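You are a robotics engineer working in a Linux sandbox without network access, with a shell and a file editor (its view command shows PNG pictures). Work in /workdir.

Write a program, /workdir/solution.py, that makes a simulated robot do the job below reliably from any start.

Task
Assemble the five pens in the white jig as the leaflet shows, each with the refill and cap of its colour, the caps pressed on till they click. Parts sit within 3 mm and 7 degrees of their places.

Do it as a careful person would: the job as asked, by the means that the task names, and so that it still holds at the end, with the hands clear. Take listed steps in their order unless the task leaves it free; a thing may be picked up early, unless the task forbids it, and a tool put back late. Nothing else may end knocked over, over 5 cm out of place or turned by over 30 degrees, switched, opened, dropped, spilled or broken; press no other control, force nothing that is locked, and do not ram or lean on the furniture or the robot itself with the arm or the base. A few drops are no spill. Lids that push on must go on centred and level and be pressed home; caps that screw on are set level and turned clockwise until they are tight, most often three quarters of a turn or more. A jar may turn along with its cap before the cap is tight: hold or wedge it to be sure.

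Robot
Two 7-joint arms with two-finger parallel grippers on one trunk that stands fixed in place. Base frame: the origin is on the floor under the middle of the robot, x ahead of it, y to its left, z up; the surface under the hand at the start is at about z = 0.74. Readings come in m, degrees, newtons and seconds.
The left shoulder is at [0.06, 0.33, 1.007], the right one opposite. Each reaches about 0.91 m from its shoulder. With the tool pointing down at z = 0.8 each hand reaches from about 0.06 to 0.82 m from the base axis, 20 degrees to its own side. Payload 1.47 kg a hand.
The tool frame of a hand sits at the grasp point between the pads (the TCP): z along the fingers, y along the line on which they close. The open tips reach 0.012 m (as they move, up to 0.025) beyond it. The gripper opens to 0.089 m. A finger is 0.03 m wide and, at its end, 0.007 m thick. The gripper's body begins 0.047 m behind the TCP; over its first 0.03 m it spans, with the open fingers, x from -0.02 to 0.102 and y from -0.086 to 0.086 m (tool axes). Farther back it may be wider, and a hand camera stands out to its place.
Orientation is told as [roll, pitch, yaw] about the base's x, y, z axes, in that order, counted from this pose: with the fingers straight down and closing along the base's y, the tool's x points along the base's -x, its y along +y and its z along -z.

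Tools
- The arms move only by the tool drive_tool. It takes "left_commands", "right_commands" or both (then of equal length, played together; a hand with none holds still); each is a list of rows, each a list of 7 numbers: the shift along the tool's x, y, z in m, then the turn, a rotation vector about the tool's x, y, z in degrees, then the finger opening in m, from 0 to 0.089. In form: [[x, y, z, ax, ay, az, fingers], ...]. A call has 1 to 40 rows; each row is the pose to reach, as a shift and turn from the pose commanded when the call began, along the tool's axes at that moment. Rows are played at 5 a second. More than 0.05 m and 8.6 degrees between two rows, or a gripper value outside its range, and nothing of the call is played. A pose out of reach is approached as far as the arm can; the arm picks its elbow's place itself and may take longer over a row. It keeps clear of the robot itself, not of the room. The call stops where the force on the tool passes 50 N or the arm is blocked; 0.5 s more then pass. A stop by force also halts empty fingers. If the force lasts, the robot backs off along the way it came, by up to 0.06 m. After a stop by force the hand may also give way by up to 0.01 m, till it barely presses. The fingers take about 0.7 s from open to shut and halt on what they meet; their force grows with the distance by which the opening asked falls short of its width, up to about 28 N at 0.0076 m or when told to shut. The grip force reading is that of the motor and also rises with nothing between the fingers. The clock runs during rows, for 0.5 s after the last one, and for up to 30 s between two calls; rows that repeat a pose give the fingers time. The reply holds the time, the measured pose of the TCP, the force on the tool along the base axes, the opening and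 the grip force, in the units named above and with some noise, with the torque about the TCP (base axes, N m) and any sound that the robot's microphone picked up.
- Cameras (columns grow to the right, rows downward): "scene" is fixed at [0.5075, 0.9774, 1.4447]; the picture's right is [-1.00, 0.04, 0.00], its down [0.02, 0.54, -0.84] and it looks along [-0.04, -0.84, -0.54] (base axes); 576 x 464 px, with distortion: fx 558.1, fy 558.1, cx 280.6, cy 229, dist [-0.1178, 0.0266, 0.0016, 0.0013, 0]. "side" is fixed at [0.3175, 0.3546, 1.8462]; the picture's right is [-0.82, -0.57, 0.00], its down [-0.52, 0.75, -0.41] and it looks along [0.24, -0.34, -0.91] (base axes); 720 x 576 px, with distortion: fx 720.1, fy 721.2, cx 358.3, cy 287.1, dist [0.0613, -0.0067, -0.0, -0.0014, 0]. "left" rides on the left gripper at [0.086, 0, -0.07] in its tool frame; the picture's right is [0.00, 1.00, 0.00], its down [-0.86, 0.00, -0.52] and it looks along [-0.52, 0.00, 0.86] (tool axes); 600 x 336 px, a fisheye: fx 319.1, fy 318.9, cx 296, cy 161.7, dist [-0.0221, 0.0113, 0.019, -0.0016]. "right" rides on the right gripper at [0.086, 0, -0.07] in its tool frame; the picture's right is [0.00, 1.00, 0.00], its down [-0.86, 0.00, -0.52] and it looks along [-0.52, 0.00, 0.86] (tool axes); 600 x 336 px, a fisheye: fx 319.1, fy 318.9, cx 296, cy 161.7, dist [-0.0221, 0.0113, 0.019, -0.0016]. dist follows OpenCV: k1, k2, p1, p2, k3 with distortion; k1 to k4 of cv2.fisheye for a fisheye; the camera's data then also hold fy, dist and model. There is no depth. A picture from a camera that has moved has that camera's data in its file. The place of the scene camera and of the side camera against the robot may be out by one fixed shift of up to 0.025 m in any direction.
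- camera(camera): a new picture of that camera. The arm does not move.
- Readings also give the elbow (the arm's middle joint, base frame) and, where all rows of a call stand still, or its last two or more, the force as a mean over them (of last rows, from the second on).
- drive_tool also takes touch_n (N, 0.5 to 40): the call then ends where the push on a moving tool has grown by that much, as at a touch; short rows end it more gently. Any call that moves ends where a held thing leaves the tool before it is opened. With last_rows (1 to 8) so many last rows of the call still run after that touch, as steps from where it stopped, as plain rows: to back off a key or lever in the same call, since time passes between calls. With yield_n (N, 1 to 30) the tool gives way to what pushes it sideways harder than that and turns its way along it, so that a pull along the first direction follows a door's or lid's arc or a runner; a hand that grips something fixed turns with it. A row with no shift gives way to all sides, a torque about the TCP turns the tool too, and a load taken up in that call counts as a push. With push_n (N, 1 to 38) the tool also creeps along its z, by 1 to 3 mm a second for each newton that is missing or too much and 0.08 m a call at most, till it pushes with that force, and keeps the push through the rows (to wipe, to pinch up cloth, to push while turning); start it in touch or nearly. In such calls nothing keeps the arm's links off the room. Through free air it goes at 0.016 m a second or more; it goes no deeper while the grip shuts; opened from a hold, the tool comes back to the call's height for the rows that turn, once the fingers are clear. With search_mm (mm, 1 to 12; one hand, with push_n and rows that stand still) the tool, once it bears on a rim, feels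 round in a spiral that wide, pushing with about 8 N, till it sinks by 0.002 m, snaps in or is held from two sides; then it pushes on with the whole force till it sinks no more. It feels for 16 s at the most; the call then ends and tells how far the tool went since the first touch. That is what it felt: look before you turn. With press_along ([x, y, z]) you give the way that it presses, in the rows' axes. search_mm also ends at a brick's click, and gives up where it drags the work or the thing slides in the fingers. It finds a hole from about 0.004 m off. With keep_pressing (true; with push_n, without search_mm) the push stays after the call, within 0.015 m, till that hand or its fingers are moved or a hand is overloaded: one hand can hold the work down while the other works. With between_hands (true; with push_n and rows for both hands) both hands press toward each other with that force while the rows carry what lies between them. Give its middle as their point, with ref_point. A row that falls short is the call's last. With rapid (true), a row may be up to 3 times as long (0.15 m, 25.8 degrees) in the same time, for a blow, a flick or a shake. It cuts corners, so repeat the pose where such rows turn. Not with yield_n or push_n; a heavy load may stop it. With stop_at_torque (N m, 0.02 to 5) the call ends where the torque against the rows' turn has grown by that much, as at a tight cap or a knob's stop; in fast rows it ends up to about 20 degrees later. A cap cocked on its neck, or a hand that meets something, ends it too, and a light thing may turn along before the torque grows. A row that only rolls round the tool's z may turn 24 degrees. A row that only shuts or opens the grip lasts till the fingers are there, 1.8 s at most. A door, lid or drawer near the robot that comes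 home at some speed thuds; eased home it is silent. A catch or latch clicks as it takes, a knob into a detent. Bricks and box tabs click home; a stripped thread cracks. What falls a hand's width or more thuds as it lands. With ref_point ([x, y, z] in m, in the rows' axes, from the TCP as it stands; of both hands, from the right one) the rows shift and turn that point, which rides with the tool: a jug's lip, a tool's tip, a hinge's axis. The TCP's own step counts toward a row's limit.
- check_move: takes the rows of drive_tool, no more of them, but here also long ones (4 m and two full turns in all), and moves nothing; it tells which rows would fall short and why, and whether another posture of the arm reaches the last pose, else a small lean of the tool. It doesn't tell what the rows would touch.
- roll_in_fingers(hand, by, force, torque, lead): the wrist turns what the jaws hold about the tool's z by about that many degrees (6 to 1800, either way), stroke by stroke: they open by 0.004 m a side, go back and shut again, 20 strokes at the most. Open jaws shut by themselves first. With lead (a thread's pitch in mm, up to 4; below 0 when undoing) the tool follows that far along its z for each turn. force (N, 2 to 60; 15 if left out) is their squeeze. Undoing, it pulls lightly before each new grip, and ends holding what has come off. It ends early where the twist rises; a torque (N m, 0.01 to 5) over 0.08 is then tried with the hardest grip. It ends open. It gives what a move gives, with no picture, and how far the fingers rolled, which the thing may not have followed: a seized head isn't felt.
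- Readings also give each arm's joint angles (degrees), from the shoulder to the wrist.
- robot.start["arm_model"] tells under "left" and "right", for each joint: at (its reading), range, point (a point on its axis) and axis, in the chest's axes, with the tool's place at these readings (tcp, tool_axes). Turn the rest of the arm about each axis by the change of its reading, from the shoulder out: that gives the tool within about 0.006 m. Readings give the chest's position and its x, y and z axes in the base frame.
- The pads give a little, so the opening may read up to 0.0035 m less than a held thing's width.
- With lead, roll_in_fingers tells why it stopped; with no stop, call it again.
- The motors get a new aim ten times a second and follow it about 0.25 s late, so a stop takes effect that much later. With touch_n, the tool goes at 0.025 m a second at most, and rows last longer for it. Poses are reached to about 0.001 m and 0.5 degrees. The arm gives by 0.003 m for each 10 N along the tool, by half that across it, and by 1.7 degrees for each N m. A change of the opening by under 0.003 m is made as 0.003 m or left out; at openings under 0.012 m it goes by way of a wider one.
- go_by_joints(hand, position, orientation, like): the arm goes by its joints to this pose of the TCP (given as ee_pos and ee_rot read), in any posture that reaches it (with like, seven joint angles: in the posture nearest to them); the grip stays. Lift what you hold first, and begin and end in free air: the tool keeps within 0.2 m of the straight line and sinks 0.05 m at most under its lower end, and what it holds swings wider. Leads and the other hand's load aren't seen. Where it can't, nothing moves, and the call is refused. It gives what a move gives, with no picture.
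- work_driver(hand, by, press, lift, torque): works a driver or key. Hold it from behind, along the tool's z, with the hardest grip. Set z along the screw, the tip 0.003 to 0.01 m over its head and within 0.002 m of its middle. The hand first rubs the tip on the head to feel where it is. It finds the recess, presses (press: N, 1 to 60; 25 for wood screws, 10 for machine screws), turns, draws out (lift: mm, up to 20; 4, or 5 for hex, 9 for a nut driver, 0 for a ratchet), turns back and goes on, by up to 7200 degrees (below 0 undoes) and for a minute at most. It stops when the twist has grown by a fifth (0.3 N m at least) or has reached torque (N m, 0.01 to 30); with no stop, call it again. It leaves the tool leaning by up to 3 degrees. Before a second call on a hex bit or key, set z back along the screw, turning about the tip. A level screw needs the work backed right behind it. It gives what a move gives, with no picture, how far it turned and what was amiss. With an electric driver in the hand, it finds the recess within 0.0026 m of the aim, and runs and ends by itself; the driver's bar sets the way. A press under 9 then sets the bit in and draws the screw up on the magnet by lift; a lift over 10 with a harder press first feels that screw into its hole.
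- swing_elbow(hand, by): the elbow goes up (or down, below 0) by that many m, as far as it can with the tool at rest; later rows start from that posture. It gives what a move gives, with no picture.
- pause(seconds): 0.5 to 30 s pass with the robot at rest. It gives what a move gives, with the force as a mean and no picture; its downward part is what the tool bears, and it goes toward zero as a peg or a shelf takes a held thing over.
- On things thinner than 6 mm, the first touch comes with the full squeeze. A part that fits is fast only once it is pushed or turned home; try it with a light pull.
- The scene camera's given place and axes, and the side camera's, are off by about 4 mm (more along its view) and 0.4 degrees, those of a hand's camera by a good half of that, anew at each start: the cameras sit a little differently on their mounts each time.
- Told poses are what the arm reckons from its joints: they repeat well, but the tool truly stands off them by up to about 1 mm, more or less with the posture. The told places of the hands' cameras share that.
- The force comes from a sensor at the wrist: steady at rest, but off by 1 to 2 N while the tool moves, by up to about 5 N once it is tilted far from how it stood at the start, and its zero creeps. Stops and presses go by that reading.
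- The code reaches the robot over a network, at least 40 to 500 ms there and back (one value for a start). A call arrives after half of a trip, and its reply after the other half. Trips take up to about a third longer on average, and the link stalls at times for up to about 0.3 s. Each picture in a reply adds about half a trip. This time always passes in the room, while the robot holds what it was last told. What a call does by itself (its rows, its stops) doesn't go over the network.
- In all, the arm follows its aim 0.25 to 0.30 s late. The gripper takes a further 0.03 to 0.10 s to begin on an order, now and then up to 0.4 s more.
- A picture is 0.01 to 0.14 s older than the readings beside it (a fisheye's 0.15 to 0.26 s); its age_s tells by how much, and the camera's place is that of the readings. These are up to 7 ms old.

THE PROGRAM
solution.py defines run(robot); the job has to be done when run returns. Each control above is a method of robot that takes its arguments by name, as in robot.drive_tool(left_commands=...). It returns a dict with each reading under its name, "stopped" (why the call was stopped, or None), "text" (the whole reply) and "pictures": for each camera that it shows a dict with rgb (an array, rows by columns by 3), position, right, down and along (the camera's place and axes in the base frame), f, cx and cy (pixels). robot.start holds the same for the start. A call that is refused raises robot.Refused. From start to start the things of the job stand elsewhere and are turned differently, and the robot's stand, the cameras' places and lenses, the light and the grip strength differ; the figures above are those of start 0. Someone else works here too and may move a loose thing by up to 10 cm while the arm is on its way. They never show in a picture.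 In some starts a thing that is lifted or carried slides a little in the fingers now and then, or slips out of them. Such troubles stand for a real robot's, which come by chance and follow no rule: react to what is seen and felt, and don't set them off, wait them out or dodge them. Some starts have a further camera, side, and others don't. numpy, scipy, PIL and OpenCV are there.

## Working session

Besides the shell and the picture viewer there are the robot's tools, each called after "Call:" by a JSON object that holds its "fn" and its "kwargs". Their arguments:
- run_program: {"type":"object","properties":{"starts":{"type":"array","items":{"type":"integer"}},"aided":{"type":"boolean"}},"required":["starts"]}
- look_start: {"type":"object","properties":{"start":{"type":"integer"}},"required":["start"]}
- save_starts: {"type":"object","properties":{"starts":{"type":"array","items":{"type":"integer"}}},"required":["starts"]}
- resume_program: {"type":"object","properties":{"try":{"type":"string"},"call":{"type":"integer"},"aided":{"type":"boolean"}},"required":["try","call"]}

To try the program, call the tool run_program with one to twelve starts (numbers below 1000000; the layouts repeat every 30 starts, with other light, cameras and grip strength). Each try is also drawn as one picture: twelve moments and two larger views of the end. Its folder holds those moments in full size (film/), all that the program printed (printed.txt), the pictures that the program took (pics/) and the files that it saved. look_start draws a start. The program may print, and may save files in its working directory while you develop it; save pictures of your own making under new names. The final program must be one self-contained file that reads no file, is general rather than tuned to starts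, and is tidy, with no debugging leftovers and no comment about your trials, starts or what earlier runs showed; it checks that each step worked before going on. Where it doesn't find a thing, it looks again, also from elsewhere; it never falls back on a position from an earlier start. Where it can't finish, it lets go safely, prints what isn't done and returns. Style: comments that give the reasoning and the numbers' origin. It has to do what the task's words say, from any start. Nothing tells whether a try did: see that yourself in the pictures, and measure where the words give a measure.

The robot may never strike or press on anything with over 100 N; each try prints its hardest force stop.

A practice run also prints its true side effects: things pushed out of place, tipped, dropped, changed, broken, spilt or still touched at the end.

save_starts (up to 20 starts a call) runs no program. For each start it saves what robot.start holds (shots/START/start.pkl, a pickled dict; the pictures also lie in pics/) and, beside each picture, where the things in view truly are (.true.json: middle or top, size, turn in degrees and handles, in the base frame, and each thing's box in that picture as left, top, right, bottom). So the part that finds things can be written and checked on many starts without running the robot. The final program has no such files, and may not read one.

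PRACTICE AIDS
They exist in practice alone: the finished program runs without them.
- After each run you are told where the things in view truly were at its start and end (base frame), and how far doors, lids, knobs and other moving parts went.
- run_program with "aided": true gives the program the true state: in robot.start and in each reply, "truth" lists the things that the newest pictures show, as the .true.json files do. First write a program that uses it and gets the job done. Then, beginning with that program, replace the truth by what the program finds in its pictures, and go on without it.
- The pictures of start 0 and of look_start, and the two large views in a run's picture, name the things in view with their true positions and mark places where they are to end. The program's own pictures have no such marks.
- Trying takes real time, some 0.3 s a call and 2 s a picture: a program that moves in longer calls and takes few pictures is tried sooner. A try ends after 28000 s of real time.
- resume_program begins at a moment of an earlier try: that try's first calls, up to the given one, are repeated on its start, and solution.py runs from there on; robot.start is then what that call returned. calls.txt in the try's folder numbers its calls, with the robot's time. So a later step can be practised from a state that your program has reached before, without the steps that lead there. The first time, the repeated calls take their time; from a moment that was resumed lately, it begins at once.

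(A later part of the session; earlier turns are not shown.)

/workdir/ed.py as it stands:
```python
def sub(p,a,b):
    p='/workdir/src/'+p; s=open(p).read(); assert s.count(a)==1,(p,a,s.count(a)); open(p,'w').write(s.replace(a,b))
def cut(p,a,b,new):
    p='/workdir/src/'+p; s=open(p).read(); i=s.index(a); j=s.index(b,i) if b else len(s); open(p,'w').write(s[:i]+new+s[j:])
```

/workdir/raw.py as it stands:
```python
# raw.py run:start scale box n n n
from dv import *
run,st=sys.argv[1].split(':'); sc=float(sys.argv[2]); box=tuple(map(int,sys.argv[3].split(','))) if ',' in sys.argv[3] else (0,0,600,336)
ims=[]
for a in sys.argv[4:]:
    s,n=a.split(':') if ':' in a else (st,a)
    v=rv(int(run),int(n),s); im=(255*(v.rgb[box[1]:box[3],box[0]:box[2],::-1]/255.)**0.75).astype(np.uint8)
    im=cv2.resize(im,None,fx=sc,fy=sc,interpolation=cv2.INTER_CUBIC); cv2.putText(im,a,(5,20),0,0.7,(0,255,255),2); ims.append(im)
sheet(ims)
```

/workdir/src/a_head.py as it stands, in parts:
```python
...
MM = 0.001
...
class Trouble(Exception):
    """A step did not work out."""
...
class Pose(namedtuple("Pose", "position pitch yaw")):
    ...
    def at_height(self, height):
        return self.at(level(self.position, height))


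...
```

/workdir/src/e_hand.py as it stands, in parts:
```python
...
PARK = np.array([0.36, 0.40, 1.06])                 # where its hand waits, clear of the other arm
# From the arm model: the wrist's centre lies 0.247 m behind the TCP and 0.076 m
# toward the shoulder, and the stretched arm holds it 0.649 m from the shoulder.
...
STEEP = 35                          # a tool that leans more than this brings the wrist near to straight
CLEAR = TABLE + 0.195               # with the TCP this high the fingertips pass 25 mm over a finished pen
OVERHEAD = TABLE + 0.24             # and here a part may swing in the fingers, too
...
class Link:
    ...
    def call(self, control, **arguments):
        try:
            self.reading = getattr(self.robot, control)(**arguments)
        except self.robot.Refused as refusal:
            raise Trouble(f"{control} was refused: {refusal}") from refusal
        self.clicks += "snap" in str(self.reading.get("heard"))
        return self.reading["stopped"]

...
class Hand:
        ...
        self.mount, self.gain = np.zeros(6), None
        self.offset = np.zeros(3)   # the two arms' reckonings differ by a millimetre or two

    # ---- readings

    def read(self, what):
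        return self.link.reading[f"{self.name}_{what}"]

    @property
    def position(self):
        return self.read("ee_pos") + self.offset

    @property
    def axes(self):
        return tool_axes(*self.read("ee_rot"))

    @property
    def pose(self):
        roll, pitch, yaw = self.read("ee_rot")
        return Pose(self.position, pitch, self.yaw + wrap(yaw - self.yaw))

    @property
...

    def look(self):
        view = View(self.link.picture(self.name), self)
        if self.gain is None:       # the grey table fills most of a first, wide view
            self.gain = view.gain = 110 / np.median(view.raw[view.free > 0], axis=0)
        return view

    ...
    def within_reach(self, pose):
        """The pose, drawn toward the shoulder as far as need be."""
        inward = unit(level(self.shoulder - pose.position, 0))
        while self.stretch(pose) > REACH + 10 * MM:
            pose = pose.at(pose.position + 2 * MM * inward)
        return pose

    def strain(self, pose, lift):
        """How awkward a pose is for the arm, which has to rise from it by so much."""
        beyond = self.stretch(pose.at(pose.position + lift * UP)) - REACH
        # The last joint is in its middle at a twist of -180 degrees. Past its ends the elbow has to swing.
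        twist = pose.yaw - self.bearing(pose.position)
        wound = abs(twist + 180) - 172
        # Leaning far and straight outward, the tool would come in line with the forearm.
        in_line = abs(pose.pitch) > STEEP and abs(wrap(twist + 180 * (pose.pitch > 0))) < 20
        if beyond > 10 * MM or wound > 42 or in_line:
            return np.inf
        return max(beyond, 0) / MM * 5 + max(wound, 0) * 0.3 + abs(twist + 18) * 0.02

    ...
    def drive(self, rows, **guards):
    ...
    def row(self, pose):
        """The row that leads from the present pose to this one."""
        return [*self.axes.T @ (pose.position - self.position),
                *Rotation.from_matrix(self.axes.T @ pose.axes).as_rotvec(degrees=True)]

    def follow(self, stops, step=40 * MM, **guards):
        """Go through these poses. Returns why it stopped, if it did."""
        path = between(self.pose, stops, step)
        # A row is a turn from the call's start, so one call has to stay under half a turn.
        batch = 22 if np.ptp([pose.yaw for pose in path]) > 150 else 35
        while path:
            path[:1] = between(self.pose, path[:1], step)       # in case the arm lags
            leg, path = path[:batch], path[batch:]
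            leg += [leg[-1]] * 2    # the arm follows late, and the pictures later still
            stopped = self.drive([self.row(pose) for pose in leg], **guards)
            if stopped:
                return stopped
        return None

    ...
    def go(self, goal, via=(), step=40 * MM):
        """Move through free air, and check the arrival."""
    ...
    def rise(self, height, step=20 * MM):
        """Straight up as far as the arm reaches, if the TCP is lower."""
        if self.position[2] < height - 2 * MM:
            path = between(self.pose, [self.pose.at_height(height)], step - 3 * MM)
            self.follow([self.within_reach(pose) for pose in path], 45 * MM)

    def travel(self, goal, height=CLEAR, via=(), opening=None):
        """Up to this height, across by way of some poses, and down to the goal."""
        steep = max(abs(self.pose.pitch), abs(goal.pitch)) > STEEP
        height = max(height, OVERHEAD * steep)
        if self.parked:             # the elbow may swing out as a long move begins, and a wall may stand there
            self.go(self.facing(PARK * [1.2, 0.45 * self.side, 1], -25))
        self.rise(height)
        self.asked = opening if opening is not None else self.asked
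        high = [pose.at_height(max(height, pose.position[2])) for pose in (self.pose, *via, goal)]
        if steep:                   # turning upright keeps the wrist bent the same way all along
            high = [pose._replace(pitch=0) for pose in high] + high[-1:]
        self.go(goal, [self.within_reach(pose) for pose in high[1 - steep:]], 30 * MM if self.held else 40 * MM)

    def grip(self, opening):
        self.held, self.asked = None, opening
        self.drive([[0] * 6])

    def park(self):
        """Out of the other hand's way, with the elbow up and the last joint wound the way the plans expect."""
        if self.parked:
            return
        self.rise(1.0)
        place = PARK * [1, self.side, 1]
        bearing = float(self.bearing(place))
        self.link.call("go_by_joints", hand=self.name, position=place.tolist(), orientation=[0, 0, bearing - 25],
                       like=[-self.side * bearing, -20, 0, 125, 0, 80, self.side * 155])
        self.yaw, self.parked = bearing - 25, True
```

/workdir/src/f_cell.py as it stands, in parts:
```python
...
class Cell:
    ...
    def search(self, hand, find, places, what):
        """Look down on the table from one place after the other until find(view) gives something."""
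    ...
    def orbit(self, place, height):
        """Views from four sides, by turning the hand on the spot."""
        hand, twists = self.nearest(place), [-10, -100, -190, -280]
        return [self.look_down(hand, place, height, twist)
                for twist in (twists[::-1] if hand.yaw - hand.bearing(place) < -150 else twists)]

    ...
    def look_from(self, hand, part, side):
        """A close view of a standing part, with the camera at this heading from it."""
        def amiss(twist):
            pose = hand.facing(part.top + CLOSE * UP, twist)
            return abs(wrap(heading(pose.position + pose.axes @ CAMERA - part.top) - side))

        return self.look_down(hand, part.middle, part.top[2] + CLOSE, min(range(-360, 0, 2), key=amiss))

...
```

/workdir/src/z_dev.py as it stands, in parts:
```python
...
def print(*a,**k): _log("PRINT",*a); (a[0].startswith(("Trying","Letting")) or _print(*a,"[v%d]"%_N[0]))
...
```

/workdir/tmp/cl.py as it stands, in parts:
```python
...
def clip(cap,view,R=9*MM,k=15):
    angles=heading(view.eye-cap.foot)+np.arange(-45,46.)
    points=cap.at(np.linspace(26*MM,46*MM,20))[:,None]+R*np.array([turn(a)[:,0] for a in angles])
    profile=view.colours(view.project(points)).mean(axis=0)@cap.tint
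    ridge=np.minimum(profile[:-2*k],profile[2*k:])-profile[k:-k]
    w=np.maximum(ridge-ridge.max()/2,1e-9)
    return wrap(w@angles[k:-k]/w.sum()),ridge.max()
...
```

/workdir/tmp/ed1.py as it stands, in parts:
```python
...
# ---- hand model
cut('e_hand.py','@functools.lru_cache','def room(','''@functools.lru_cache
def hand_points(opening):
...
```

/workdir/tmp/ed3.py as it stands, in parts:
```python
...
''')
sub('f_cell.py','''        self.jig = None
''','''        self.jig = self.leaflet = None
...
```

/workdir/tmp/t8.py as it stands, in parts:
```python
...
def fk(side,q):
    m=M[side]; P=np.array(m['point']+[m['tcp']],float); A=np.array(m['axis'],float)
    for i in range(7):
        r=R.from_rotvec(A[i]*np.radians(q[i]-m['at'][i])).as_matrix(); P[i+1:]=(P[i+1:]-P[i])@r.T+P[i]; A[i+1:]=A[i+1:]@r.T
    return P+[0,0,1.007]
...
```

```bash
cd /workdir && awk '$1>830&&$1<866' runs/025_start48/log.txt | grep " J " | cut -c1-200; cat > tmp/t9.py <<'E'
import sys; sys.path.insert(0,'/workdir/tmp')
from t8 import *
for d in sorted(glob.glob('/workdir/runs/02[2-9]_start*/log.txt')):
    prev={'left':None,'right':None}; n=0; ev=[]
    for l in open(d):
        m=re.search(r'^ *([\d.]+) .*? \[([-\d., ]+)\] \[([-\d., ]+)\].*J \[(.*?)\]',l)
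        if m:
            q=np.array(m[4].split(),float); p=np.array(m[2].split(','),float); r=np.array(m[3].split(','),float)
            s=min(('left','right'),key=lambda s:np.linalg.norm(fk(s,q)[-1]-p)); b=np.degrees(np.arctan2(p[1]-(0.33 if s=='left' else -0.33),p[0]-0.06))
            tw=(r[2]-b)%360-360; bad=abs(q[0]-b)>75
            if bad and prev[s] and not prev[s][0]: ev.append('   %s t%s %s tw%.0f p%.0f %s <- %s tw%.0f %s'%(s,m[1],p.round(2),tw,r[1],q.astype(int),prev[s][1].round(2),prev[s][2],prev[s][3].astype(int)))
            n+=bad; prev[s]=(bad,p,tw,q)
    print(d[14:27],n); print('\n'.join(ev[:4])) if ev else 0
E
python3 tmp/t9.py | cut -c1-200
```

```text
 832.3      . dr 20 {} [0.409, -0.123, 0.7876] [0.0, -0.1, 15.0] F [0.5, 0.4, -0.1] op 0.0264 J [  24    7    7  142   -2   30 -163]  
 834.3      . dr 3 {} [0.4089, -0.123, 0.7876] [0.0, -0.1, 15.0] F [0.6, 0.2, 0.1] op 0.0264 J [  24    7    7  142   -2   30 -163]  
 836.5    drive dr 7 {'touch_n': 4} [0.4081, -0.124, 0.7661] [0.0, -0.1, 15.0] F [0.5, 0.3, 0.0] op 0.0264 J [  24   11    7  143   -3   26 -162]  
 838.3      . dr 1 {} [0.4082, -0.124, 0.7661] [0.0, -0.1, 15.0] F [0.5, 0.3, 0.0] op 0.0164 J [  24   11    7  143   -3   26 -162]  
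 841.4      . dr 11 {} [0.4091, -0.1235, 0.9128] [-0.1, 0.4, 15.0] F [0.5, 0.4, -0.3] op 0.0164 J [  23   -8    8  135    1   53 -166]  
 846.3      . dr 17 {} [0.4499, 0.1096, 0.914] [0.1, -0.5, 35.0] F [0.3, 0.3, 0.3] op 0.0164 J [ 175  -63  -93   88  -63   88 -132]  
 847.4      . dr 5 {} [0.4553, 0.1078, 0.9137] [0.1, -0.4, 34.5] F [0.4, 0.2, -0.1] op 0.0164 J [ 175  -63  -93   88  -63   88 -133]  
 848.5      . dr 5 {} [0.4634, 0.107, 0.914] [0.2, -0.7, 34.8] F [0.5, -0.3, -0.6] op 0.0164 J [ 176  -68  -90   86  -68   91 -132]  
 849.6      . dr 6 {} [0.465, 0.1059, 0.9227] [0.2, -0.7, 34.2] F [0.5, 0.3, -0.3] op 0.0164 J [ 176  -67  -89   86  -67   92 -132]  
 853.3      . dr 14 {} [0.3772, 0.0296, 0.7909] [0.3, -0.2, 0.2] F [0.6, 0.5, -0.1] op 0.0164 J [157 -68 -96 120 -74  74 -86]  
 856.3    drive dr 11 {'touch_n': 3} [0.3771, 0.0299, 0.7658] [-0.2, 0.0, 0.2] F [0.6, 0.5, 0.4] op 0.0164 J [ 159  -70 -100  120  -76   72  -85]  
 857.6      . dr 1 {} [0.3772, 0.0298, 0.7652] [-0.2, 0.0, -0.3] F [0.6, 0.5, 0.1] op 0.0264 J [ 159  -70 -100  120  -76   72  -85]  
 861.7      . dr 16 {} [0.3766, 0.0294, 0.9996] [0.0, -0.1, -0.2] F [0.5, 0.2, -0.2] op 0.0264 J [155 -56 -75 106 -53  93 -92]  
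 864.1    drive go 0 {} [0.4275, -0.1935, 1.1099] [8.3, -4.6, -13.1] F [1.0, 0.0, 0.0] op 0.0264 J [  97  -49  -49  116  -36   89 -114] stopped (right hand): the arm was blocked (forearm on something 
022_start11/l 4
   left t1331.8 [0.46 0.14 0.83] tw-10 p0 [-102  -14  127  132   17   41  158] <- [0.46 0.14 0.94] tw-100 [-89   5 116 125  -6  58  84]
   left t2001.7 [0.54 0.   0.94] tw-123 p-0 [ 44  23 -11  92   4  66  10] <- [0.54 0.   0.94] tw-319 [  25   22   12   94   -6   64 -148]
022_start13/l 6
   left t794.3 [ 0.62 -0.07  0.89] tw-275 p-45 [ 46  58   5  52 -49  84 -69] <- [ 0.62 -0.06  0.98] tw-275 [ 39  52  14  41 -36  91 -82]
022_start2/lo 25
   left t232.4 [ 0.57 -0.05  0.89] tw-313 p-45 [ 43  26   3 107 -68  40 -74] <- [ 0.57 -0.05  0.98] tw-313 [  29   27   14   82  -18   65 -121]
   left t254.2 [ 0.59 -0.05  0.98] tw-41 p-0 [ 52  41 -29  60  19  83 130] <- [ 0.58 -0.05  0.98] tw-203 [ 38  36  -2  64   2  80 -24]
   left t274.9 [0.58 0.11 0.89] tw-18 p1 [ 55  29 -39  98  20  61 150] <- [0.67 0.24 0.94] tw-37 [ 35  36 -39  78  23  74 130]
   left t301.7 [0.59 0.03 0.89] tw-20 p1 [ 54  35 -32  87  19  64 148] <- [0.71 0.23 0.94] tw-37 [ 28  46 -35  61  25  80 132]
022_start24/l 36
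   left t662.9 [ 0.36 -0.12  0.77] tw-22 p-0 [ 36  32  22 111 -18  40 170] <- [ 0.48 -0.1   0.77] tw-33 [ 19  44  32  95 -29  50 165]
   left t749.7 [ 0.37 -0.12  0.77] tw-22 p0 [ 35  32  22 110 -18  41 170] <- [ 0.49 -0.09  0.77] tw-32 [ 18  44  33  94 -29  50 165]
   right t799.6 [ 0.49 -0.11  0.93] tw-100 p-0 [-48  37  88 114 -40  70 -51] <- [ 0.49 -0.11  0.83] tw-100 [-40  43  74 120 -50  59 -46]
   left t833.8 [ 0.36 -0.12  0.77] tw-22 p0 [ 37  32  20 110 -16  40 169] <- [ 0.48 -0.1   0.77] tw-32 [ 18  44  33  95 -29  50 166]
022_start7/lo 29
   left t107.7 [ 0.64 -0.16  0.89] tw-20 p-19 [ 35  51   6  61   4  51 156] <- [0.52 0.08 0.95] tw-16 [ 24   0   4 127  11  34 154]
   left t119.4 [ 0.64 -0.16  0.93] tw-20 p-19 [ 35  49   6  56   2  57 158] <- [ 0.64 -0.16  0.87] tw-20 [ 34  52   7  62   2  49 157]
   left t135.2 [ 0.64 -0.2   0.89] tw-23 p-23 [ 36  56   8  53   4  50 152] <- [0.56 0.08 0.95] tw-19 [ 22   4   3 123  16  31 147]
   left t210.2 [ 0.53 -0.08  0.81] tw-121 p45 [ 39  39  17 100 -75  54 122] <- [0.36 0.4  1.06] tw-25 [-23 -34   7 132   4  82 151]
022_start9/lo 65
   left t265.9 [0.38 0.03 0.98] tw-190 p0 [ 33  -7  10 122   1  65 -11] <- [0.38 0.03 0.98] tw-100 [ 30  -7  13 122   2  64  79]
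   left t341.8 [0.5  0.26 0.84] tw-209 p45 [ 95 -41 -90 158  35 -18 -84] <- [0.52 0.25 0.98] tw-280 [  23    0  -13  115    0   65 -100]
   left t362.4 [0.52 0.03 0.89] tw-322 p-45 [ 46  10  -8 129 -79  29 -68] <- [0.52 0.03 0.98] tw-321 [  40   14   -8   97    2   69 -143]
   left t473.5 [0.57 0.22 0.88] tw-18 p-0 [ 64  26 -58 111  26  57 144] <- [0.58 0.23 0.88] tw-19 [ 62  27 -58 110  27  58 142]
023_start14/l 39
   left t570.9 [0.48 0.22 0.94] tw-280 p0 [-91  18 110 128 -20  60 -84] <- [0.48 0.22 0.83] tw-280 [-57  17  71 135 -24  42 -82]
   left t641.8 [0.48 0.23 0.93] tw-280 p0 [-89  20 107 128 -22  60 -83] <- [0.48 0.23 0.8 ] tw-280 [-52  23  65 135 -34  40 -75]
   left t710.3 [0.64 0.34 0.88] tw-16 p0 [-129  -53  106   94   52   76  133] <- [ 0.54 -0.    0.93] tw-21 [-94 -47 106  89  46  79 132]
023_start15/l 21
   left t265.9 [ 0.59 -0.15  0.89] tw-18 p-8 [ 35  49  11  61  -6  63 164] <- [0.59 0.15 0.94] tw-17 [ 18  13   0 107   3  52 161]
   left t580.5 [ 0.36 -0.09  0.8 ] tw-126 p45 [ 36  24  33 127 -87  52 135] <- [ 0.36 -0.05  0.99] tw-114 [ 20   2  32 112  -1  66  67]
   left t1558.8 [0.43 0.13 0.98] tw-100 p-0 [-108   14  139  126  -10   65   88] <- [0.43 0.13 0.98] tw-190 [-96  17 129 125 -14  66   2]
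   left t1912.8 [0.43 0.13 0.98] tw-100 p0 [-108   14  139  126  -10   65   88] <- [0.43 0.13 0.98] tw-190 [-96  17 129 125 -14  66   2]
023_start16/l 0
023_start17/l 3
   left t78.7 [ 0.56 -0.14  0.96] tw-13 p0 [ 40  53   8  39  -6  88 169] <- [0.5  0.22 1.04] tw-10 [ 18  -5  -3 111   0  74 171]
   left t108.5 [ 0.51 -0.15  1.04] tw-10 p0 [ 45  45   5  39  -4  96 171] <- [ 0.65 -0.    0.98] tw-25 [ 28  50   4  41  -3  89 156]
023_start18/l 19
   left t505.7 [0.32 0.04 0.8 ] tw-280 p0 [ 27   3  22 145  -2  32 -99] <- [0.36 0.03 0.98] tw-280 [  25  -10   19  125    4   65 -103]
   left t592.2 [0.53 0.03 0.98] tw-39 p0 [ 47  18 -17  93   5  70 137] <- [0.52 0.03 0.98] tw-200 [ 30  16   3  95  -1  69 -20]
   left t615.6 [ 0.53 -0.01  0.96] tw-19 p0 [ 48  24 -15  89   6  69 157] <- [0.37 0.24 0.97] tw-19 [ 37 -31 -19 144 -10  66 170]
   left t669.1 [0.37 0.03 0.8 ] tw-280 p0 [ 35  10   9 136  -3  34 -98] <- [0.53 0.11 0.98] tw-280 [  26   10   -2  103    0   68 -100]
023_start19/l 4
   left t230.3 [ 0.45 -0.06  0.81] tw-135 p45 [ 31  25  24 124 -93  42 129] <- [ 0.44 -0.02  0.99] tw-123 [ 16  10  29 102  -5  69  61]
023_start20/l 9
   left t292.4 [ 0.47 -0.01  0.81] tw-98 p45 [ 40  33  18 107 -61  68 137] <- [0.49 0.01 0.8 ] tw-10 [ 26  26  12 112  -8  43 175]
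   left t580.9 [ 0.46 -0.07  0.8 ] tw-135 p45 [ 33  27  21 120 -92  42 128] <- [ 0.46 -0.03  0.99] tw-123 [15 13 30 99 -7 70 62]
023_start28/l 0
025_start21/l 129
   left t242.7 [ 0.35 -0.07  0.8 ] tw-126 p45 [ 25  24  44 131 -89  56 136] <- [0.43 0.18 1.06] tw-25 [ -9 -17  26 117   8  78 148]
   left t321.3 [ 0.54 -0.15  0.89] tw-20 p0 [ 35  49  18  60 -14  74 166] <- [0.51 0.15 0.94] tw-19 [ 13   5   8 116  -1  60 162]
   left t623.1 [0.34 0.03 0.8 ] tw-190 p-0 [ 29   7  17 141  -4  33  -7] <- [0.34 0.03 0.94] tw-100 [ 22 -10  23 132   5  57  76]
   right t1115.8 [ 0.44 -0.19  0.96] tw-27 p0 [  98  -36  -67  129  -35   71 -124] <- [ 0.48 -0.26  0.96] tw-179 [ 67 -13 -54 127 -12  62   9]
025_start22/l 2
   left t1000.7 [ 0.54 -0.05  0.9 ] tw-17 p0 [ 41  30  -3  86   2  63 162] <- [ 0.56 -0.03  0.98] tw-104 [ 11  53  22  47  25 101  68]
025_start23/l 9
   right t794.5 [ 0.49 -0.24  0.85] tw-11 p0 [ -68   22   81  132  -29   49 -147] <- [ 0.54 -0.05  0.93] tw-80 [-18  29  58  99 -26  67 -82]
   right t803.9 [ 0.49 -0.24  0.93] tw-11 p0 [ -85   22  102  126  -24   61 -150] <- [ 0.49 -0.24  0.8 ] tw-11 [ -56   27   67  133  -38   42 -141]
   left t894.4 [ 0.42 -0.14  0.8 ] tw-113 p45 [ 43  38  28 103 -76  64 129] <- [0.43 0.18 1.06] tw-25 [ -9 -17  27 117   8  78 148]
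025_start25/l 93
   left t157.3 [ 0.53 -0.1   0.89] tw-18 p-1 [ 33  38  13  79  -8  64 166] <- [0.45 0.22 0.94] tw-19 [ 14 -10   2 132   0  57 161]
   left t170.2 [ 0.54 -0.1   0.94] tw-18 p-2 [ 34  35  12  74  -7  70 166] <- [ 0.54 -0.1   0.87] tw-18 [ 33  38  12  80  -8  61 166]
   left t348.8 [ 0.54 -0.02  0.98] tw-33 p0 [ 44  24 -10  84   4  73 144] <- [ 0.53 -0.02  0.98] tw-195 [ 28  22  12  86  -5  72 -12]
   left t369.7 [ 0.54 -0.06  0.95] tw-16 p-0 [ 45  30  -8  79   4  71 162] <- [0.36 0.22 0.97] tw-16 [ 34 -31 -13 145  -7  66 171]
025_start26/l 76
   left t506.6 [0.58 0.06 0.88] tw-10 p0 [-115  -37  132   94   30   63  152] <- [0.48 0.13 0.98] tw-10 [-91   4 118 117  -3  65 173]
   left t952.8 [0.58 0.06 0.88] tw-10 p0 [ 54  32 -34  94  20  61 158] <- [0.58 0.06 0.94] tw-100 [ 44  26 -20  90   9  66  74]
   left t1017.4 [0.59 0.06 0.88] tw-10 p0 [ 58  33 -39  94  23  62 156] <- [0.66 0.13 0.98] tw-10 [ 44  39 -42  69  25  81 157]
   left t1554.6 [0.58 0.06 0.88] tw-10 p-0 [-115  -37  132   93   30   64  151] <- [0.48 0.13 0.98] tw-10 [-94   3 120 117  -4  65 173]
025_start27/l 0
025_start29/l 6
   left t254.6 [ 0.54 -0.15  0.89] tw-20 p0 [ 34  49  19  60 -15  73 167] <- [0.59 0.21 0.94] tw-22 [  6  16   7 101  -2  63 159]
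025_start48/l 15
   left t287.9 [0.38 0.03 0.98] tw-190 p-0 [ 32  -7  12 122   1  65 -11] <- [0.38 0.03 0.98] tw-100 [ 27  -7  15 122   2  65  78]
   right t334.3 [ 0.31 -0.05  0.8 ] tw-280 p0 [-41  -8  91 148  16  33  89] <- [ 0.31 -0.05  0.93] tw-190 [  4 -22  41 139  16  59  -4]
   left t565.8 [0.38 0.03 0.98] tw-280 p-0 [  32   -7   11  122    1   64 -101] <- [0.38 0.03 0.98] tw-190 [ 27  -7  15 122   2  65 -12]
   right t846.3 [0.45 0.11 0.91] tw-13 p-0 [ 175  -63  -93   88  -63   88 -132] <- [ 0.41 -0.12  0.91] tw-16 [  23   -8    8  135    1   53 -166]
```

```bash
cd /workdir && python3 - <<'E'
from ed import *
sub('e_hand.py','''# From the arm model: the wrist''','''READY = np.array([0.50, 0.15, 1.06])                # here the upper arm stands upright, far from any wall
WINDING = 165                                       # the last joint may go this far each way; it ends at 175 degrees
# From the arm model: the wrist''')
sub('e_hand.py','''        wound = abs(twist + 180) - 172
''','''        wound = abs(twist + 180) - WINDING
''')
sub('e_hand.py','wound > 42','wound > 20')
sub('e_hand.py','''    def strain(self, pose, lift):''','''    def unwound(self, pose):
        """The pose, turned back as far as the last joint needs it."""
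        middle = self.bearing(pose.position) - 180
        return pose._replace(yaw=np.clip(pose.yaw, middle - WINDING, middle + WINDING))

    def strain(self, pose, lift):''')
cut('e_hand.py','        batch = 22 if','            if stopped:\n                return stopped','''        batch = 22 if np.ptp([pose.yaw for pose in path]) > 150 else 32
        for start in range(0, len(path), batch):
            rows = [self.row(pose) for pose in path[start:start + batch]]
            rows += [rows[-1]] * 2  # the arm follows late, and the pictures later still
            # The first row also makes up for a lag or a roll, and may be too long for one.
            count = int(max(np.linalg.norm(rows[0][:3]) / 0.048, np.linalg.norm(rows[0][3:]) / 8.4)) + 1
            rows[:1] = np.linspace(np.zeros(6), rows[0], count + 1)[1:]
            stopped = self.drive(rows[:40], **guards)
''')
cut('e_hand.py','    def travel(self, goal','    def grip(self, opening):','''    def travel(self, goal, height=CLEAR, via=(), opening=None):
        """Up to this height, across by way of some poses, and down to the goal."""
        if self.parked or self.askew and not self.held:
            self.straighten(READY)
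        steep = max(abs(self.pose.pitch), abs(goal.pitch)) > STEEP
        height = max(height, OVERHEAD * steep)
        self.rise(height)
        self.asked = opening if opening is not None else self.asked
        high = [pose.at_height(max(height, pose.position[2])) for pose in (self.pose, *map(self.unwound, via), goal)]
        if steep:                   # turning upright keeps the wrist bent the same way all along
            high = [pose._replace(pitch=0) for pose in high] + high[-1:]
        self.go(goal, [self.within_reach(pose) for pose in high[1 - steep:]], 30 * MM if self.held else 40 * MM)

''')
cut('e_hand.py','    def park(self):',None,'''    def straighten(self, place):
        """Go by the joints to a place high up, with the elbow up and the last joint wound as the plans expect."""
        self.rise(1.0)
        place = place * [1, self.side, 1]
        bearing = float(self.bearing(place))
        stopped = self.link.call("go_by_joints", hand=self.name, position=place.tolist(),
                                 orientation=[0, 0, bearing - 25], like=[bearing, -20, 0, 125, 0, 80, self.side * 155])
        if stopped:
            raise Trouble(f"the {self.name} arm was {stopped}")
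        self.yaw, self.parked = bearing - 25, False

    def park(self):
        """Get out of the other hand's way."""
        if not self.parked:
            if self.askew:          # on the direct way the elbow would sweep far out
                self.straighten(READY)
            self.straighten(PARK)
            self.parked = True


''')
sub('e_hand.py','''    def look(self):''','''    @property
    def askew(self):
        """Whether the upper arm has rolled so far that the shoulder's joints may run into their ends."""
        return abs(self.read("joint angles")[2]) > 80

    def look(self):''')
sub('f_cell.py','[-10, -100, -190, -280]','[-20, -110, -200, -290]')
sub('f_cell.py','range(-360, 0, 2)','range(-180 - WINDING, WINDING - 180, 2)')
E
grep -h " go 0" runs/025_start21/log.txt | head -3 | cut -c1-170; grep -h "look 1 \|look 2 \|look 1[01] " -B1 runs/025_start21/log.txt | cut -c1-170;  grep -v "  \. \| look \|follow\|PRINT\|^ *[0-9.]* $\|locate" runs/025_start25/log.txt | awk '/FORCED DROP the refill/{f=1} f' | cut -c1-190 | grep -v "strays\|drive" | head -70
```

```text
   6.4      . go 0 {} [0.3601, 0.4002, 1.0603] [-0.2, -0.2, -11.9] F [-0.2, -0.2, -0.2] op 0.0888 J [-23 -34   7 132   4  82 150]  
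   8.8      . go 0 {} [0.36, -0.3995, 1.0593] [0.0, 0.1, -37.9] F [0.2, 0.0, -0.2] op 0.0888 J [   0  -34  -10  132   -5   82 -150]  
  41.6      . go 0 {} [0.3611, -0.3987, 1.0602] [0.1, 0.2, -37.9] F [-0.4, -0.2, -0.1] op 0.0888 J [   1  -34  -10  132   -6   82 -149]  
  13.3      . dr 8 {} [0.53, -0.0408, 1.0188] [-0.2, 0.4, -0.3] F [-0.1, -0.1, -0.1] op 0.0888 J [  23   15   10   89   -3   76 -146]  
  13.3    look 1 right [ 0.53   -0.0408  1.0188] [-0.2, 0.4, -0.3]
  15.5      . dr 5 {} [0.5221, -0.0801, 0.9199] [-0.1, 0.0, 20.5] F [-0.3, 0.3, 0.0] op 0.0888 J [  18   13   11  109   -3   58 -170]  
  15.5    look 2 right [ 0.5221 -0.0801  0.9199] [-0.1, 0.0, 20.5]
--
  46.1      . dr 8 {} [0.5304, 0.0401, 1.0206] [-0.3, 0.1, -41.6] F [0.0, 0.0, -0.3] op 0.0888 J [  8  16  28  89  -8  76 175]  
  46.1    look 10 left [0.5304 0.0401 1.0206] [-0.3, 0.1, -41.6]
  48.5      . dr 6 {} [0.5228, -0.0567, 0.9195] [0.4, 0.1, -47.8] F [-0.4, -0.1, -0.2] op 0.0888 J [ 32  28  10  87  -6  65 176]  
  48.5    look 11 left [ 0.5228 -0.0567  0.9195] [0.4, 0.1, -47.8]
 394.6 FORCED DROP the refill of pen 1 9 13
 395.9 TROUBLE the refill of pen 1 has slipped out of the fingers
 435.4 seek the refill of pen 1 -> True the refill of pen 1[loose mid [0.5855 0.0303 0.7428] ax [-0.44  0.9  -0.  ]]true-est [0.5 0.7 0.2] tilt 90 yaw -154.0 (8.6s)
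 435.4 plan the refill of pen 1 -> (inf, None, None, None, None, None)  (0.9s)
 435.4 pushing the refill of pen 1 -> (right, Pose([ 0.5929 -0.0238  0.7648] p0 y0), Pose([0.5926 0.0512 0.7648] p0 y0), -0.001)  (0.1s)
 458.0 shove the refill of pen 1 -> None  (0.0s)
 506.4 seek the refill of pen 1 -> True the refill of pen 1[loose mid [0.5792 0.0665 0.7428] ax [-0.56  0.83 -0.  ]]true-est [-0.2  0.5  0.2] tilt 90 yaw 34.0 (8.1s)
 506.4 plan the refill of pen 1 -> (inf, None, None, None, None, None)  (1.2s)
 506.4 rolling the refill of pen 1 -> None  (0.5s)
 506.4 pushing the refill of pen 1 -> None  (0.0s)
 506.4 TROUBLE no hand can get at the refill of pen 1
 552.5 seek the refill of pen 1 -> True the refill of pen 1[loose mid [0.5791 0.0664 0.7428] ax [-0.56  0.83 -0.  ]]true-est [-0.1  0.6  0.2] tilt 90 yaw 34.0 (8.2s)
 552.5 plan the refill of pen 1 -> (inf, None, None, None, None, None)  (1.2s)
 552.5 pushing the refill of pen 1 -> None  (0.0s)
 552.5 rolling the refill of pen 1 -> None  (0.6s)
 552.5 TROUBLE no hand can get at the refill of pen 1
 783.1 seek the refill of pen 1 -> True the refill of pen 1[loose mid [0.5728 0.0753 0.7428] ax [ 0.56 -0.83 -0.  ]]true-est [ 6.2 -8.3  0.2] tilt 90 yaw 34.0 (44.4s)
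 783.1 plan the refill of pen 1 -> (inf, None, None, None, None, None)  (1.2s)
 783.1 rolling the refill of pen 1 -> (left, Pose([0.5613 0.103  0.7702] p0 y-146), Pose([0.567  0.1152 0.7702] p0 y-146), 0.0025)  (0.8s)
 804.1 shove the refill of pen 1 -> None  (0.0s)
1093.2 seek the refill of pen 1 -> True the refill of pen 1[loose mid [0.5729 0.0755 0.7428] ax [ 0.56 -0.83 -0.  ]]true-est [ 6.1 -8.5  0.2] tilt 90 yaw 34.0 (65.0s)
1093.2 plan the refill of pen 1 -> (inf, None, None, None, None, None)  (1.5s)
1093.2 pushing the refill of pen 1 -> None  (0.6s)
1093.2 rolling the refill of pen 1 -> (left, Pose([0.5614 0.1032 0.7702] p0 y-146), Pose([0.5671 0.1154 0.7702] p0 y-146), 0.0025)  (1.0s)
1114.7 shove the refill of pen 1 -> None  (0.0s)
1401.0 seek the refill of pen 1 -> True the refill of pen 1[loose mid [0.5791 0.0664 0.7428] ax [-0.56  0.83 -0.  ]]true-est [-0.1  0.6  0.2] tilt 90 yaw 34.0 (70.9s)
1401.0 plan the refill of pen 1 -> (inf, None, None, None, None, None)  (1.4s)
1401.0 rolling the refill of pen 1 -> None  (0.6s)
1401.0 pushing the refill of pen 1 -> None  (0.0s)
1401.0 TROUBLE no hand can get at the refill of pen 1
1461.5 seek the refill of pen 1 -> True the refill of pen 1[loose mid [0.5793 0.0663 0.7428] ax [-0.56  0.83 -0.  ]]true-est [-0.3  0.7  0.2] tilt 90 yaw 34.0 (9.2s)
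1461.5 plan the refill of pen 1 -> (inf, None, None, None, None, None)  (1.2s)
1461.5 pushing the refill of pen 1 -> None  (0.0s)
1461.5 rolling the refill of pen 1 -> None  (0.6s)
1461.5 TROUBLE no hand can get at the refill of pen 1
1715.5 seek the refill of pen 1 -> True the refill of pen 1[loose mid [0.5732 0.0754 0.7428] ax [ 0.56 -0.83 -0.  ]]true-est [ 5.8 -8.4  0.2] tilt 90 yaw 34.0 (43.7s)
1715.5 plan the refill of pen 1 -> (inf, None, None, None, None, None)  (1.0s)
1715.5 rolling the refill of pen 1 -> (left, Pose([0.5617 0.1031 0.7702] p0 y-146), Pose([0.5674 0.1153 0.7702] p0 y-146), 0.0025)  (0.7s)
1732.9 shove the refill of pen 1 -> None  (0.0s)
2078.7 seek the refill of pen 1 -> True the refill of pen 1[loose mid [0.5802 0.0677 0.7428] ax [-0.56  0.83 -0.  ]]true-est [-0.2  0.3  0.2] tilt 90 yaw 34.0 (84.6s)
2078.7 plan the refill of pen 1 -> (inf, None, None, None, None, None)  (1.4s)
2078.7 pushing the refill of pen 1 -> None  (0.0s)
2078.7 rolling the refill of pen 1 -> None  (1.0s)
2078.7 TROUBLE no hand can get at the refill of pen 1
2140.9 seek the refill of pen 1 -> True the refill of pen 1[loose mid [0.5803 0.0676 0.7428] ax [-0.56  0.83 -0.  ]]true-est [-0.3  0.4  0.2] tilt 90 yaw 34.0 (10.6s)
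2140.9 plan the refill of pen 1 -> (inf, None, None, None, None, None)  (1.3s)
2140.9 rolling the refill of pen 1 -> None  (0.9s)
2140.9 pushing the refill of pen 1 -> None  (0.0s)
2140.9 TROUBLE no hand can get at the refill of pen 1
2478.4 seek the refill of pen 1 -> True the refill of pen 1[loose mid [0.5801 0.0674 0.7428] ax [-0.56  0.83 -0.  ]]true-est [-0.1  0.6  0.2] tilt 90 yaw 34.0 (63.4s)
2478.4 plan the refill of pen 1 -> (inf, None, None, None, None, None)  (0.9s)
2478.4 pushing the refill of pen 1 -> None  (0.0s)
2478.4 rolling the refill of pen 1 -> None  (0.6s)
2478.4 TROUBLE no hand can get at the refill of pen 1
2533.2 seek the refill of pen 1 -> True the refill of pen 1[loose mid [0.5801 0.0676 0.7427] ax [-0.56  0.83  0.  ]]true-est [-0.1  0.4  0.3] tilt 90 yaw 34.0 (6.1s)
2533.2 plan the refill of pen 1 -> (inf, None, None, None, None, None)  (0.8s)
2533.2 rolling the refill of pen 1 -> None  (0.6s)
2533.2 pushing the refill of pen 1 -> None  (0.0s)
2533.2 TROUBLE no hand can get at the refill of pen 1
2801.5 seek the refill of pen 1 -> True the refill of pen 1[loose mid [0.5801 0.0676 0.7428] ax [-0.56  0.83 -0.  ]]true-est [-0.1  0.4  0.2] tilt 90 yaw 34.0 (39.8s)
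2801.5 plan the refill of pen 1 -> (inf, None, None, None, None, None)  (0.9s)
2801.5 pushing the refill of pen 1 -> None  (0.0s)
2801.5 rolling the refill of pen 1 -> None  (0.6s)
2801.5 TROUBLE no hand can get at the refill of pen 1
2855.6 seek the refill of pen 1 -> True the refill of pen 1[loose mid [0.5802 0.0676 0.7428] ax [-0.56  0.83 -0.  ]]true-est [-0.2  0.4  0.2] tilt 90 yaw 34.0 (6.4s)
2855.6 plan the refill of pen 1 -> (inf, None, None, None, None, None)  (0.9s)
2855.6 rolling the refill of pen 1 -> None  (0.6s)
2855.6 pushing the refill of pen 1 -> None  (0.0s)
2855.6 TROUBLE no hand can get at the refill of pen 1
3168.8 seek the refill of pen 1 -> True the refill of pen 1[loose mid [0.5803 0.0677 0.7428] ax [-0.56  0.83 -0.  ]]true-est [-0.3  0.3  0.2] tilt 90 yaw 34.0 (56.3s)
```

```bash
cd /workdir && python3 - <<'E'
from ed import *
sub('e_hand.py','''        stopped = self.link.call("go_by_joints", hand=self.name, position=place.tolist(),
                                 orientation=[0, 0, bearing - 25], like=[bearing, -20, 0, 125, 0, 80, self.side * 155])
''','''        joints = [-self.side * bearing, -20, 0, 125, 0, 80, self.side * 155]
        stopped = self.link.call("go_by_joints", hand=self.name, position=place.tolist(),
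                                 orientation=[0, 0, bearing - 25], like=joints)
''')
E
awk '$1>395&&$1<507' runs/025_start25/log.txt | grep "strays\|calibrate" | cut -c1-120; grep calibrate runs/025_start25/log.txt | sed 's/.*(//' | head -3;  grep calibrate runs/025_start25/log.txt | rev | cut -c1-120 | rev; n=$(awk '$1>395&&$1<507' runs/025_start25/log.txt | grep strays | head -1 | awk '{print $3}'); python3 raw.py 25:25 1 - $n $((n+1)) $((n+2)) $((n+9)) $((n+10)) $((n+11))
```

```text
 409.8 strays 56 ['the refill of pen 1[lost mid [0.5856 0.0303 0.7427] ax [-0.43  0.9   0.  ]]'] (3.9s)
 435.4 strays 60 ['the refill of pen 1[lost mid [0.5855 0.0303 0.7428] ax [-0.44  0.9  -0.  ]]'] (3.5s)
 481.6 strays 64 ['the refill of pen 1[lost mid [0.5794 0.0664 0.7427] ax [-0.56  0.83  0.  ]]'] (3.9s)
 506.4 strays 68 ['the refill of pen 1[lost mid [0.5792 0.0665 0.7428] ax [-0.56  0.83 -0.  ]]'] (3.9s)
1.6s)
1.6s)bash: rev: command not found
bash: rev: command not found
```

View /workdir/tmp/a.png

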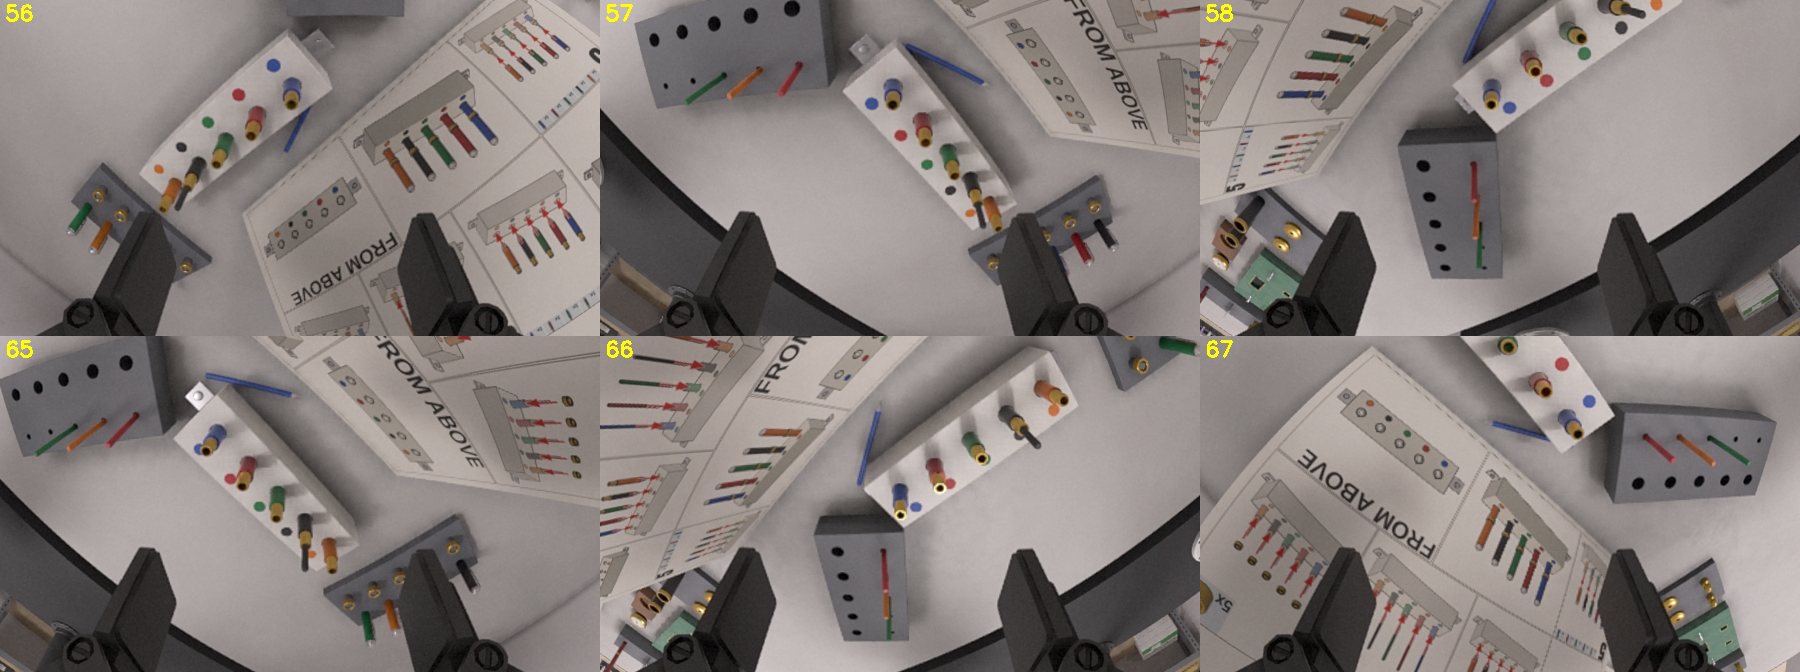

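```bash
cd /workdir && grep -v "  \. \| look \|follow\|PRINT\|^ *[0-9.]* $\|locate" runs/025_start26/log.txt | awk '/FORCED DROP the barrel/{f=1} f; /install the barrel.*True/&&f{exit}' | cut -c1-200 | grep -v "strays\|drive" | sed 's/the barrel of pen/b/g' | head -70;  n=$(grep strays runs/025_start26/log.txt | head -1 | awk '{print $3}'); python3 raw.py 25:26 1 - $n $((n+1)) $((n+2)) $((n+3)) $((n+5)) $((n+6))
```

```text
 171.6 FORCED DROP b 5 2 20
 173.1 TROUBLE b 5 has slipped out of the fingers
 260.8 seek b 5 -> True b 5[loose mid [0.5855 0.0643 0.747 ] ax [-0.98 -0.21  0.  ]]true-est [ 0.5 -0.3  0. ] tilt 90 yaw 102.0 (20.7s)
 260.8 plan b 5 -> (inf, None, None, None, None, None)  (1.1s)
 260.8 pushing b 5 -> None  (4.1s)
 260.8 rolling b 5 -> (left, Pose([0.5591 0.0647 0.7788] p0 y-78), Pose([0.471  0.0105 0.7788] p0 y-78), 0.0025)  (0.4s)
 291.9 shove b 5 -> None  (0.0s)
 338.4 seek b 5 -> True b 5[loose mid [0.5847 0.0632 0.747 ] ax [-0.98 -0.19  0.  ]]true-est [ 0.3 -0.2  0. ] tilt 90 yaw 101.0 (8.3s)
 338.4 plan b 5 -> (inf, None, None, None, None, None)  (1.2s)
 338.4 rolling b 5 -> (left, Pose([0.5582 0.0642 0.7788] p0 y-79), Pose([0.469  0.0121 0.7788] p0 y-79), 0.0025)  (0.4s)
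 359.5 shove b 5 -> None  (0.0s)
 727.4 seek b 5 -> True b 5[loose mid [0.5839 0.0625 0.747 ] ax [-0.98 -0.17  0.  ]]true-est [ 0.1 -0.5  0. ] tilt 90 yaw 100.0 (67.5s)
 727.4 plan b 5 -> (inf, None, None, None, None, None)  (1.4s)
 727.4 pushing b 5 -> None  (4.2s)
 727.4 rolling b 5 -> (right, Pose([0.5574 0.0639 0.7788] p0 y-80), Pose([0.4675 0.013  0.7788] p0 y-80), 0.0025)  (0.5s)
 755.2 shove b 5 -> None  (0.0s)
 815.5 seek b 5 -> True b 5[loose mid [0.5823 0.0617 0.747 ] ax [-0.99 -0.17 -0.  ]]true-est [ 0.7  0.3 -0. ] tilt 90 yaw 100.0 (10.0s)
 815.5 plan b 5 -> (inf, None, None, None, None, None)  (1.5s)
 815.5 rolling b 5 -> (left, Pose([0.5559 0.0632 0.7788] p0 y-80), Pose([0.4657 0.0126 0.7788] p0 y-80), 0.0025)  (0.4s)
 840.5 shove b 5 -> None  (0.0s)
1280.0 seek b 5 -> True b 5[loose mid [0.5846 0.0621 0.747 ] ax [-0.99 -0.16  0.  ]]true-est [ 0.4 -0.1  0. ] tilt 90 yaw 99.0 (112.2s)
1280.0 plan b 5 -> (inf, None, None, None, None, None)  (1.4s)
1280.0 pushing b 5 -> None  (3.9s)
1280.0 rolling b 5 -> (right, Pose([0.5582 0.064  0.7788] p0 y-81), Pose([0.4672 0.0149 0.7788] p0 y-81), 0.0025)  (0.4s)
1310.1 shove b 5 -> None  (0.0s)
1371.3 seek b 5 -> True b 5[loose mid [0.5839 0.0619 0.747 ] ax [-0.99 -0.15  0.  ]]true-est [0.1 0.1 0. ] tilt 90 yaw 99.0 (10.6s)
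1371.3 plan b 5 -> (inf, None, None, None, None, None)  (1.3s)
1371.3 rolling b 5 -> (left, Pose([0.5575 0.0639 0.7788] p0 y-81), Pose([0.4664 0.0149 0.7788] p0 y-81), 0.0025)  (0.4s)
1399.8 shove b 5 -> None  (0.0s)
1845.9 seek b 5 -> True b 5[loose mid [0.5833 0.0612 0.747 ] ax [-0.99 -0.14  0.  ]]true-est [ 0.7 -0.2  0. ] tilt 90 yaw 98.0 (96.4s)
1845.9 plan b 5 -> (inf, None, None, None, None, None)  (1.2s)
1845.9 pushing b 5 -> None  (2.8s)
1845.9 rolling b 5 -> (right, Pose([0.5569 0.0636 0.7788] p0 y-82), Pose([0.4651 0.0162 0.7788] p0 y-82), 0.0025)  (0.3s)
1876.1 shove b 5 -> None  (0.0s)
1937.2 seek b 5 -> True b 5[loose mid [0.5822 0.0608 0.747 ] ax [-0.99 -0.13  0.  ]]true-est [0.8 0.2 0. ] tilt 90 yaw 97.0 (10.7s)
1937.2 plan b 5 -> (inf, None, None, None, None, None)  (1.5s)
1937.2 rolling b 5 -> (left, Pose([0.5558 0.0633 0.7788] p0 y-82), Pose([0.4638 0.0161 0.7788] p0 y-82), 0.0025)  (0.4s)
1966.8 shove b 5 -> None  (0.0s)
2352.6 seek b 5 -> True b 5[loose mid [0.5816 0.0603 0.747 ] ax [-0.99 -0.12  0.  ]]true-est [ 0.4 -0.3  0. ] tilt 90 yaw 97.0 (84.6s)
2352.6 plan b 5 -> (inf, None, None, None, None, None)  (1.3s)
2352.6 pushing b 5 -> None  (3.7s)
2352.6 rolling b 5 -> (right, Pose([0.5816 0.0603 0.7788] p0 y-83), Pose([0.4357 0.0422 0.7788] p0 y-83), 0.0025)  (0.3s)
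2390.8 shove b 5 -> None  (0.0s)
2445.9 seek b 5 -> True b 5[loose mid [0.5516 0.0584 0.747 ] ax [-0.99 -0.11 -0.  ]]true-est [ 0.4 -0.4 -0. ] tilt 90 yaw 96.0 (10.0s)
2445.9 plan b 5 -> (36.67, left, Hold(foot [35.6  0.  64.8] lean 45.0 side 0.0 st 64), 0.01, -173.6, -335)  (0.3s)
2467.8 grasp b 5 -> None Hold(foot [35.9 -0.  65.5] lean 45.2 side -0.0 st 64) (0.1s)
2485.3 sight_held -> None Hold(foot [35.9  0.3 66.8] lean 44.6 side 0.0 st 64) (0.1s)
2511.6 set_held -> None  (0.5s)
2511.6 install b 5 -> True  (467.0s)
```

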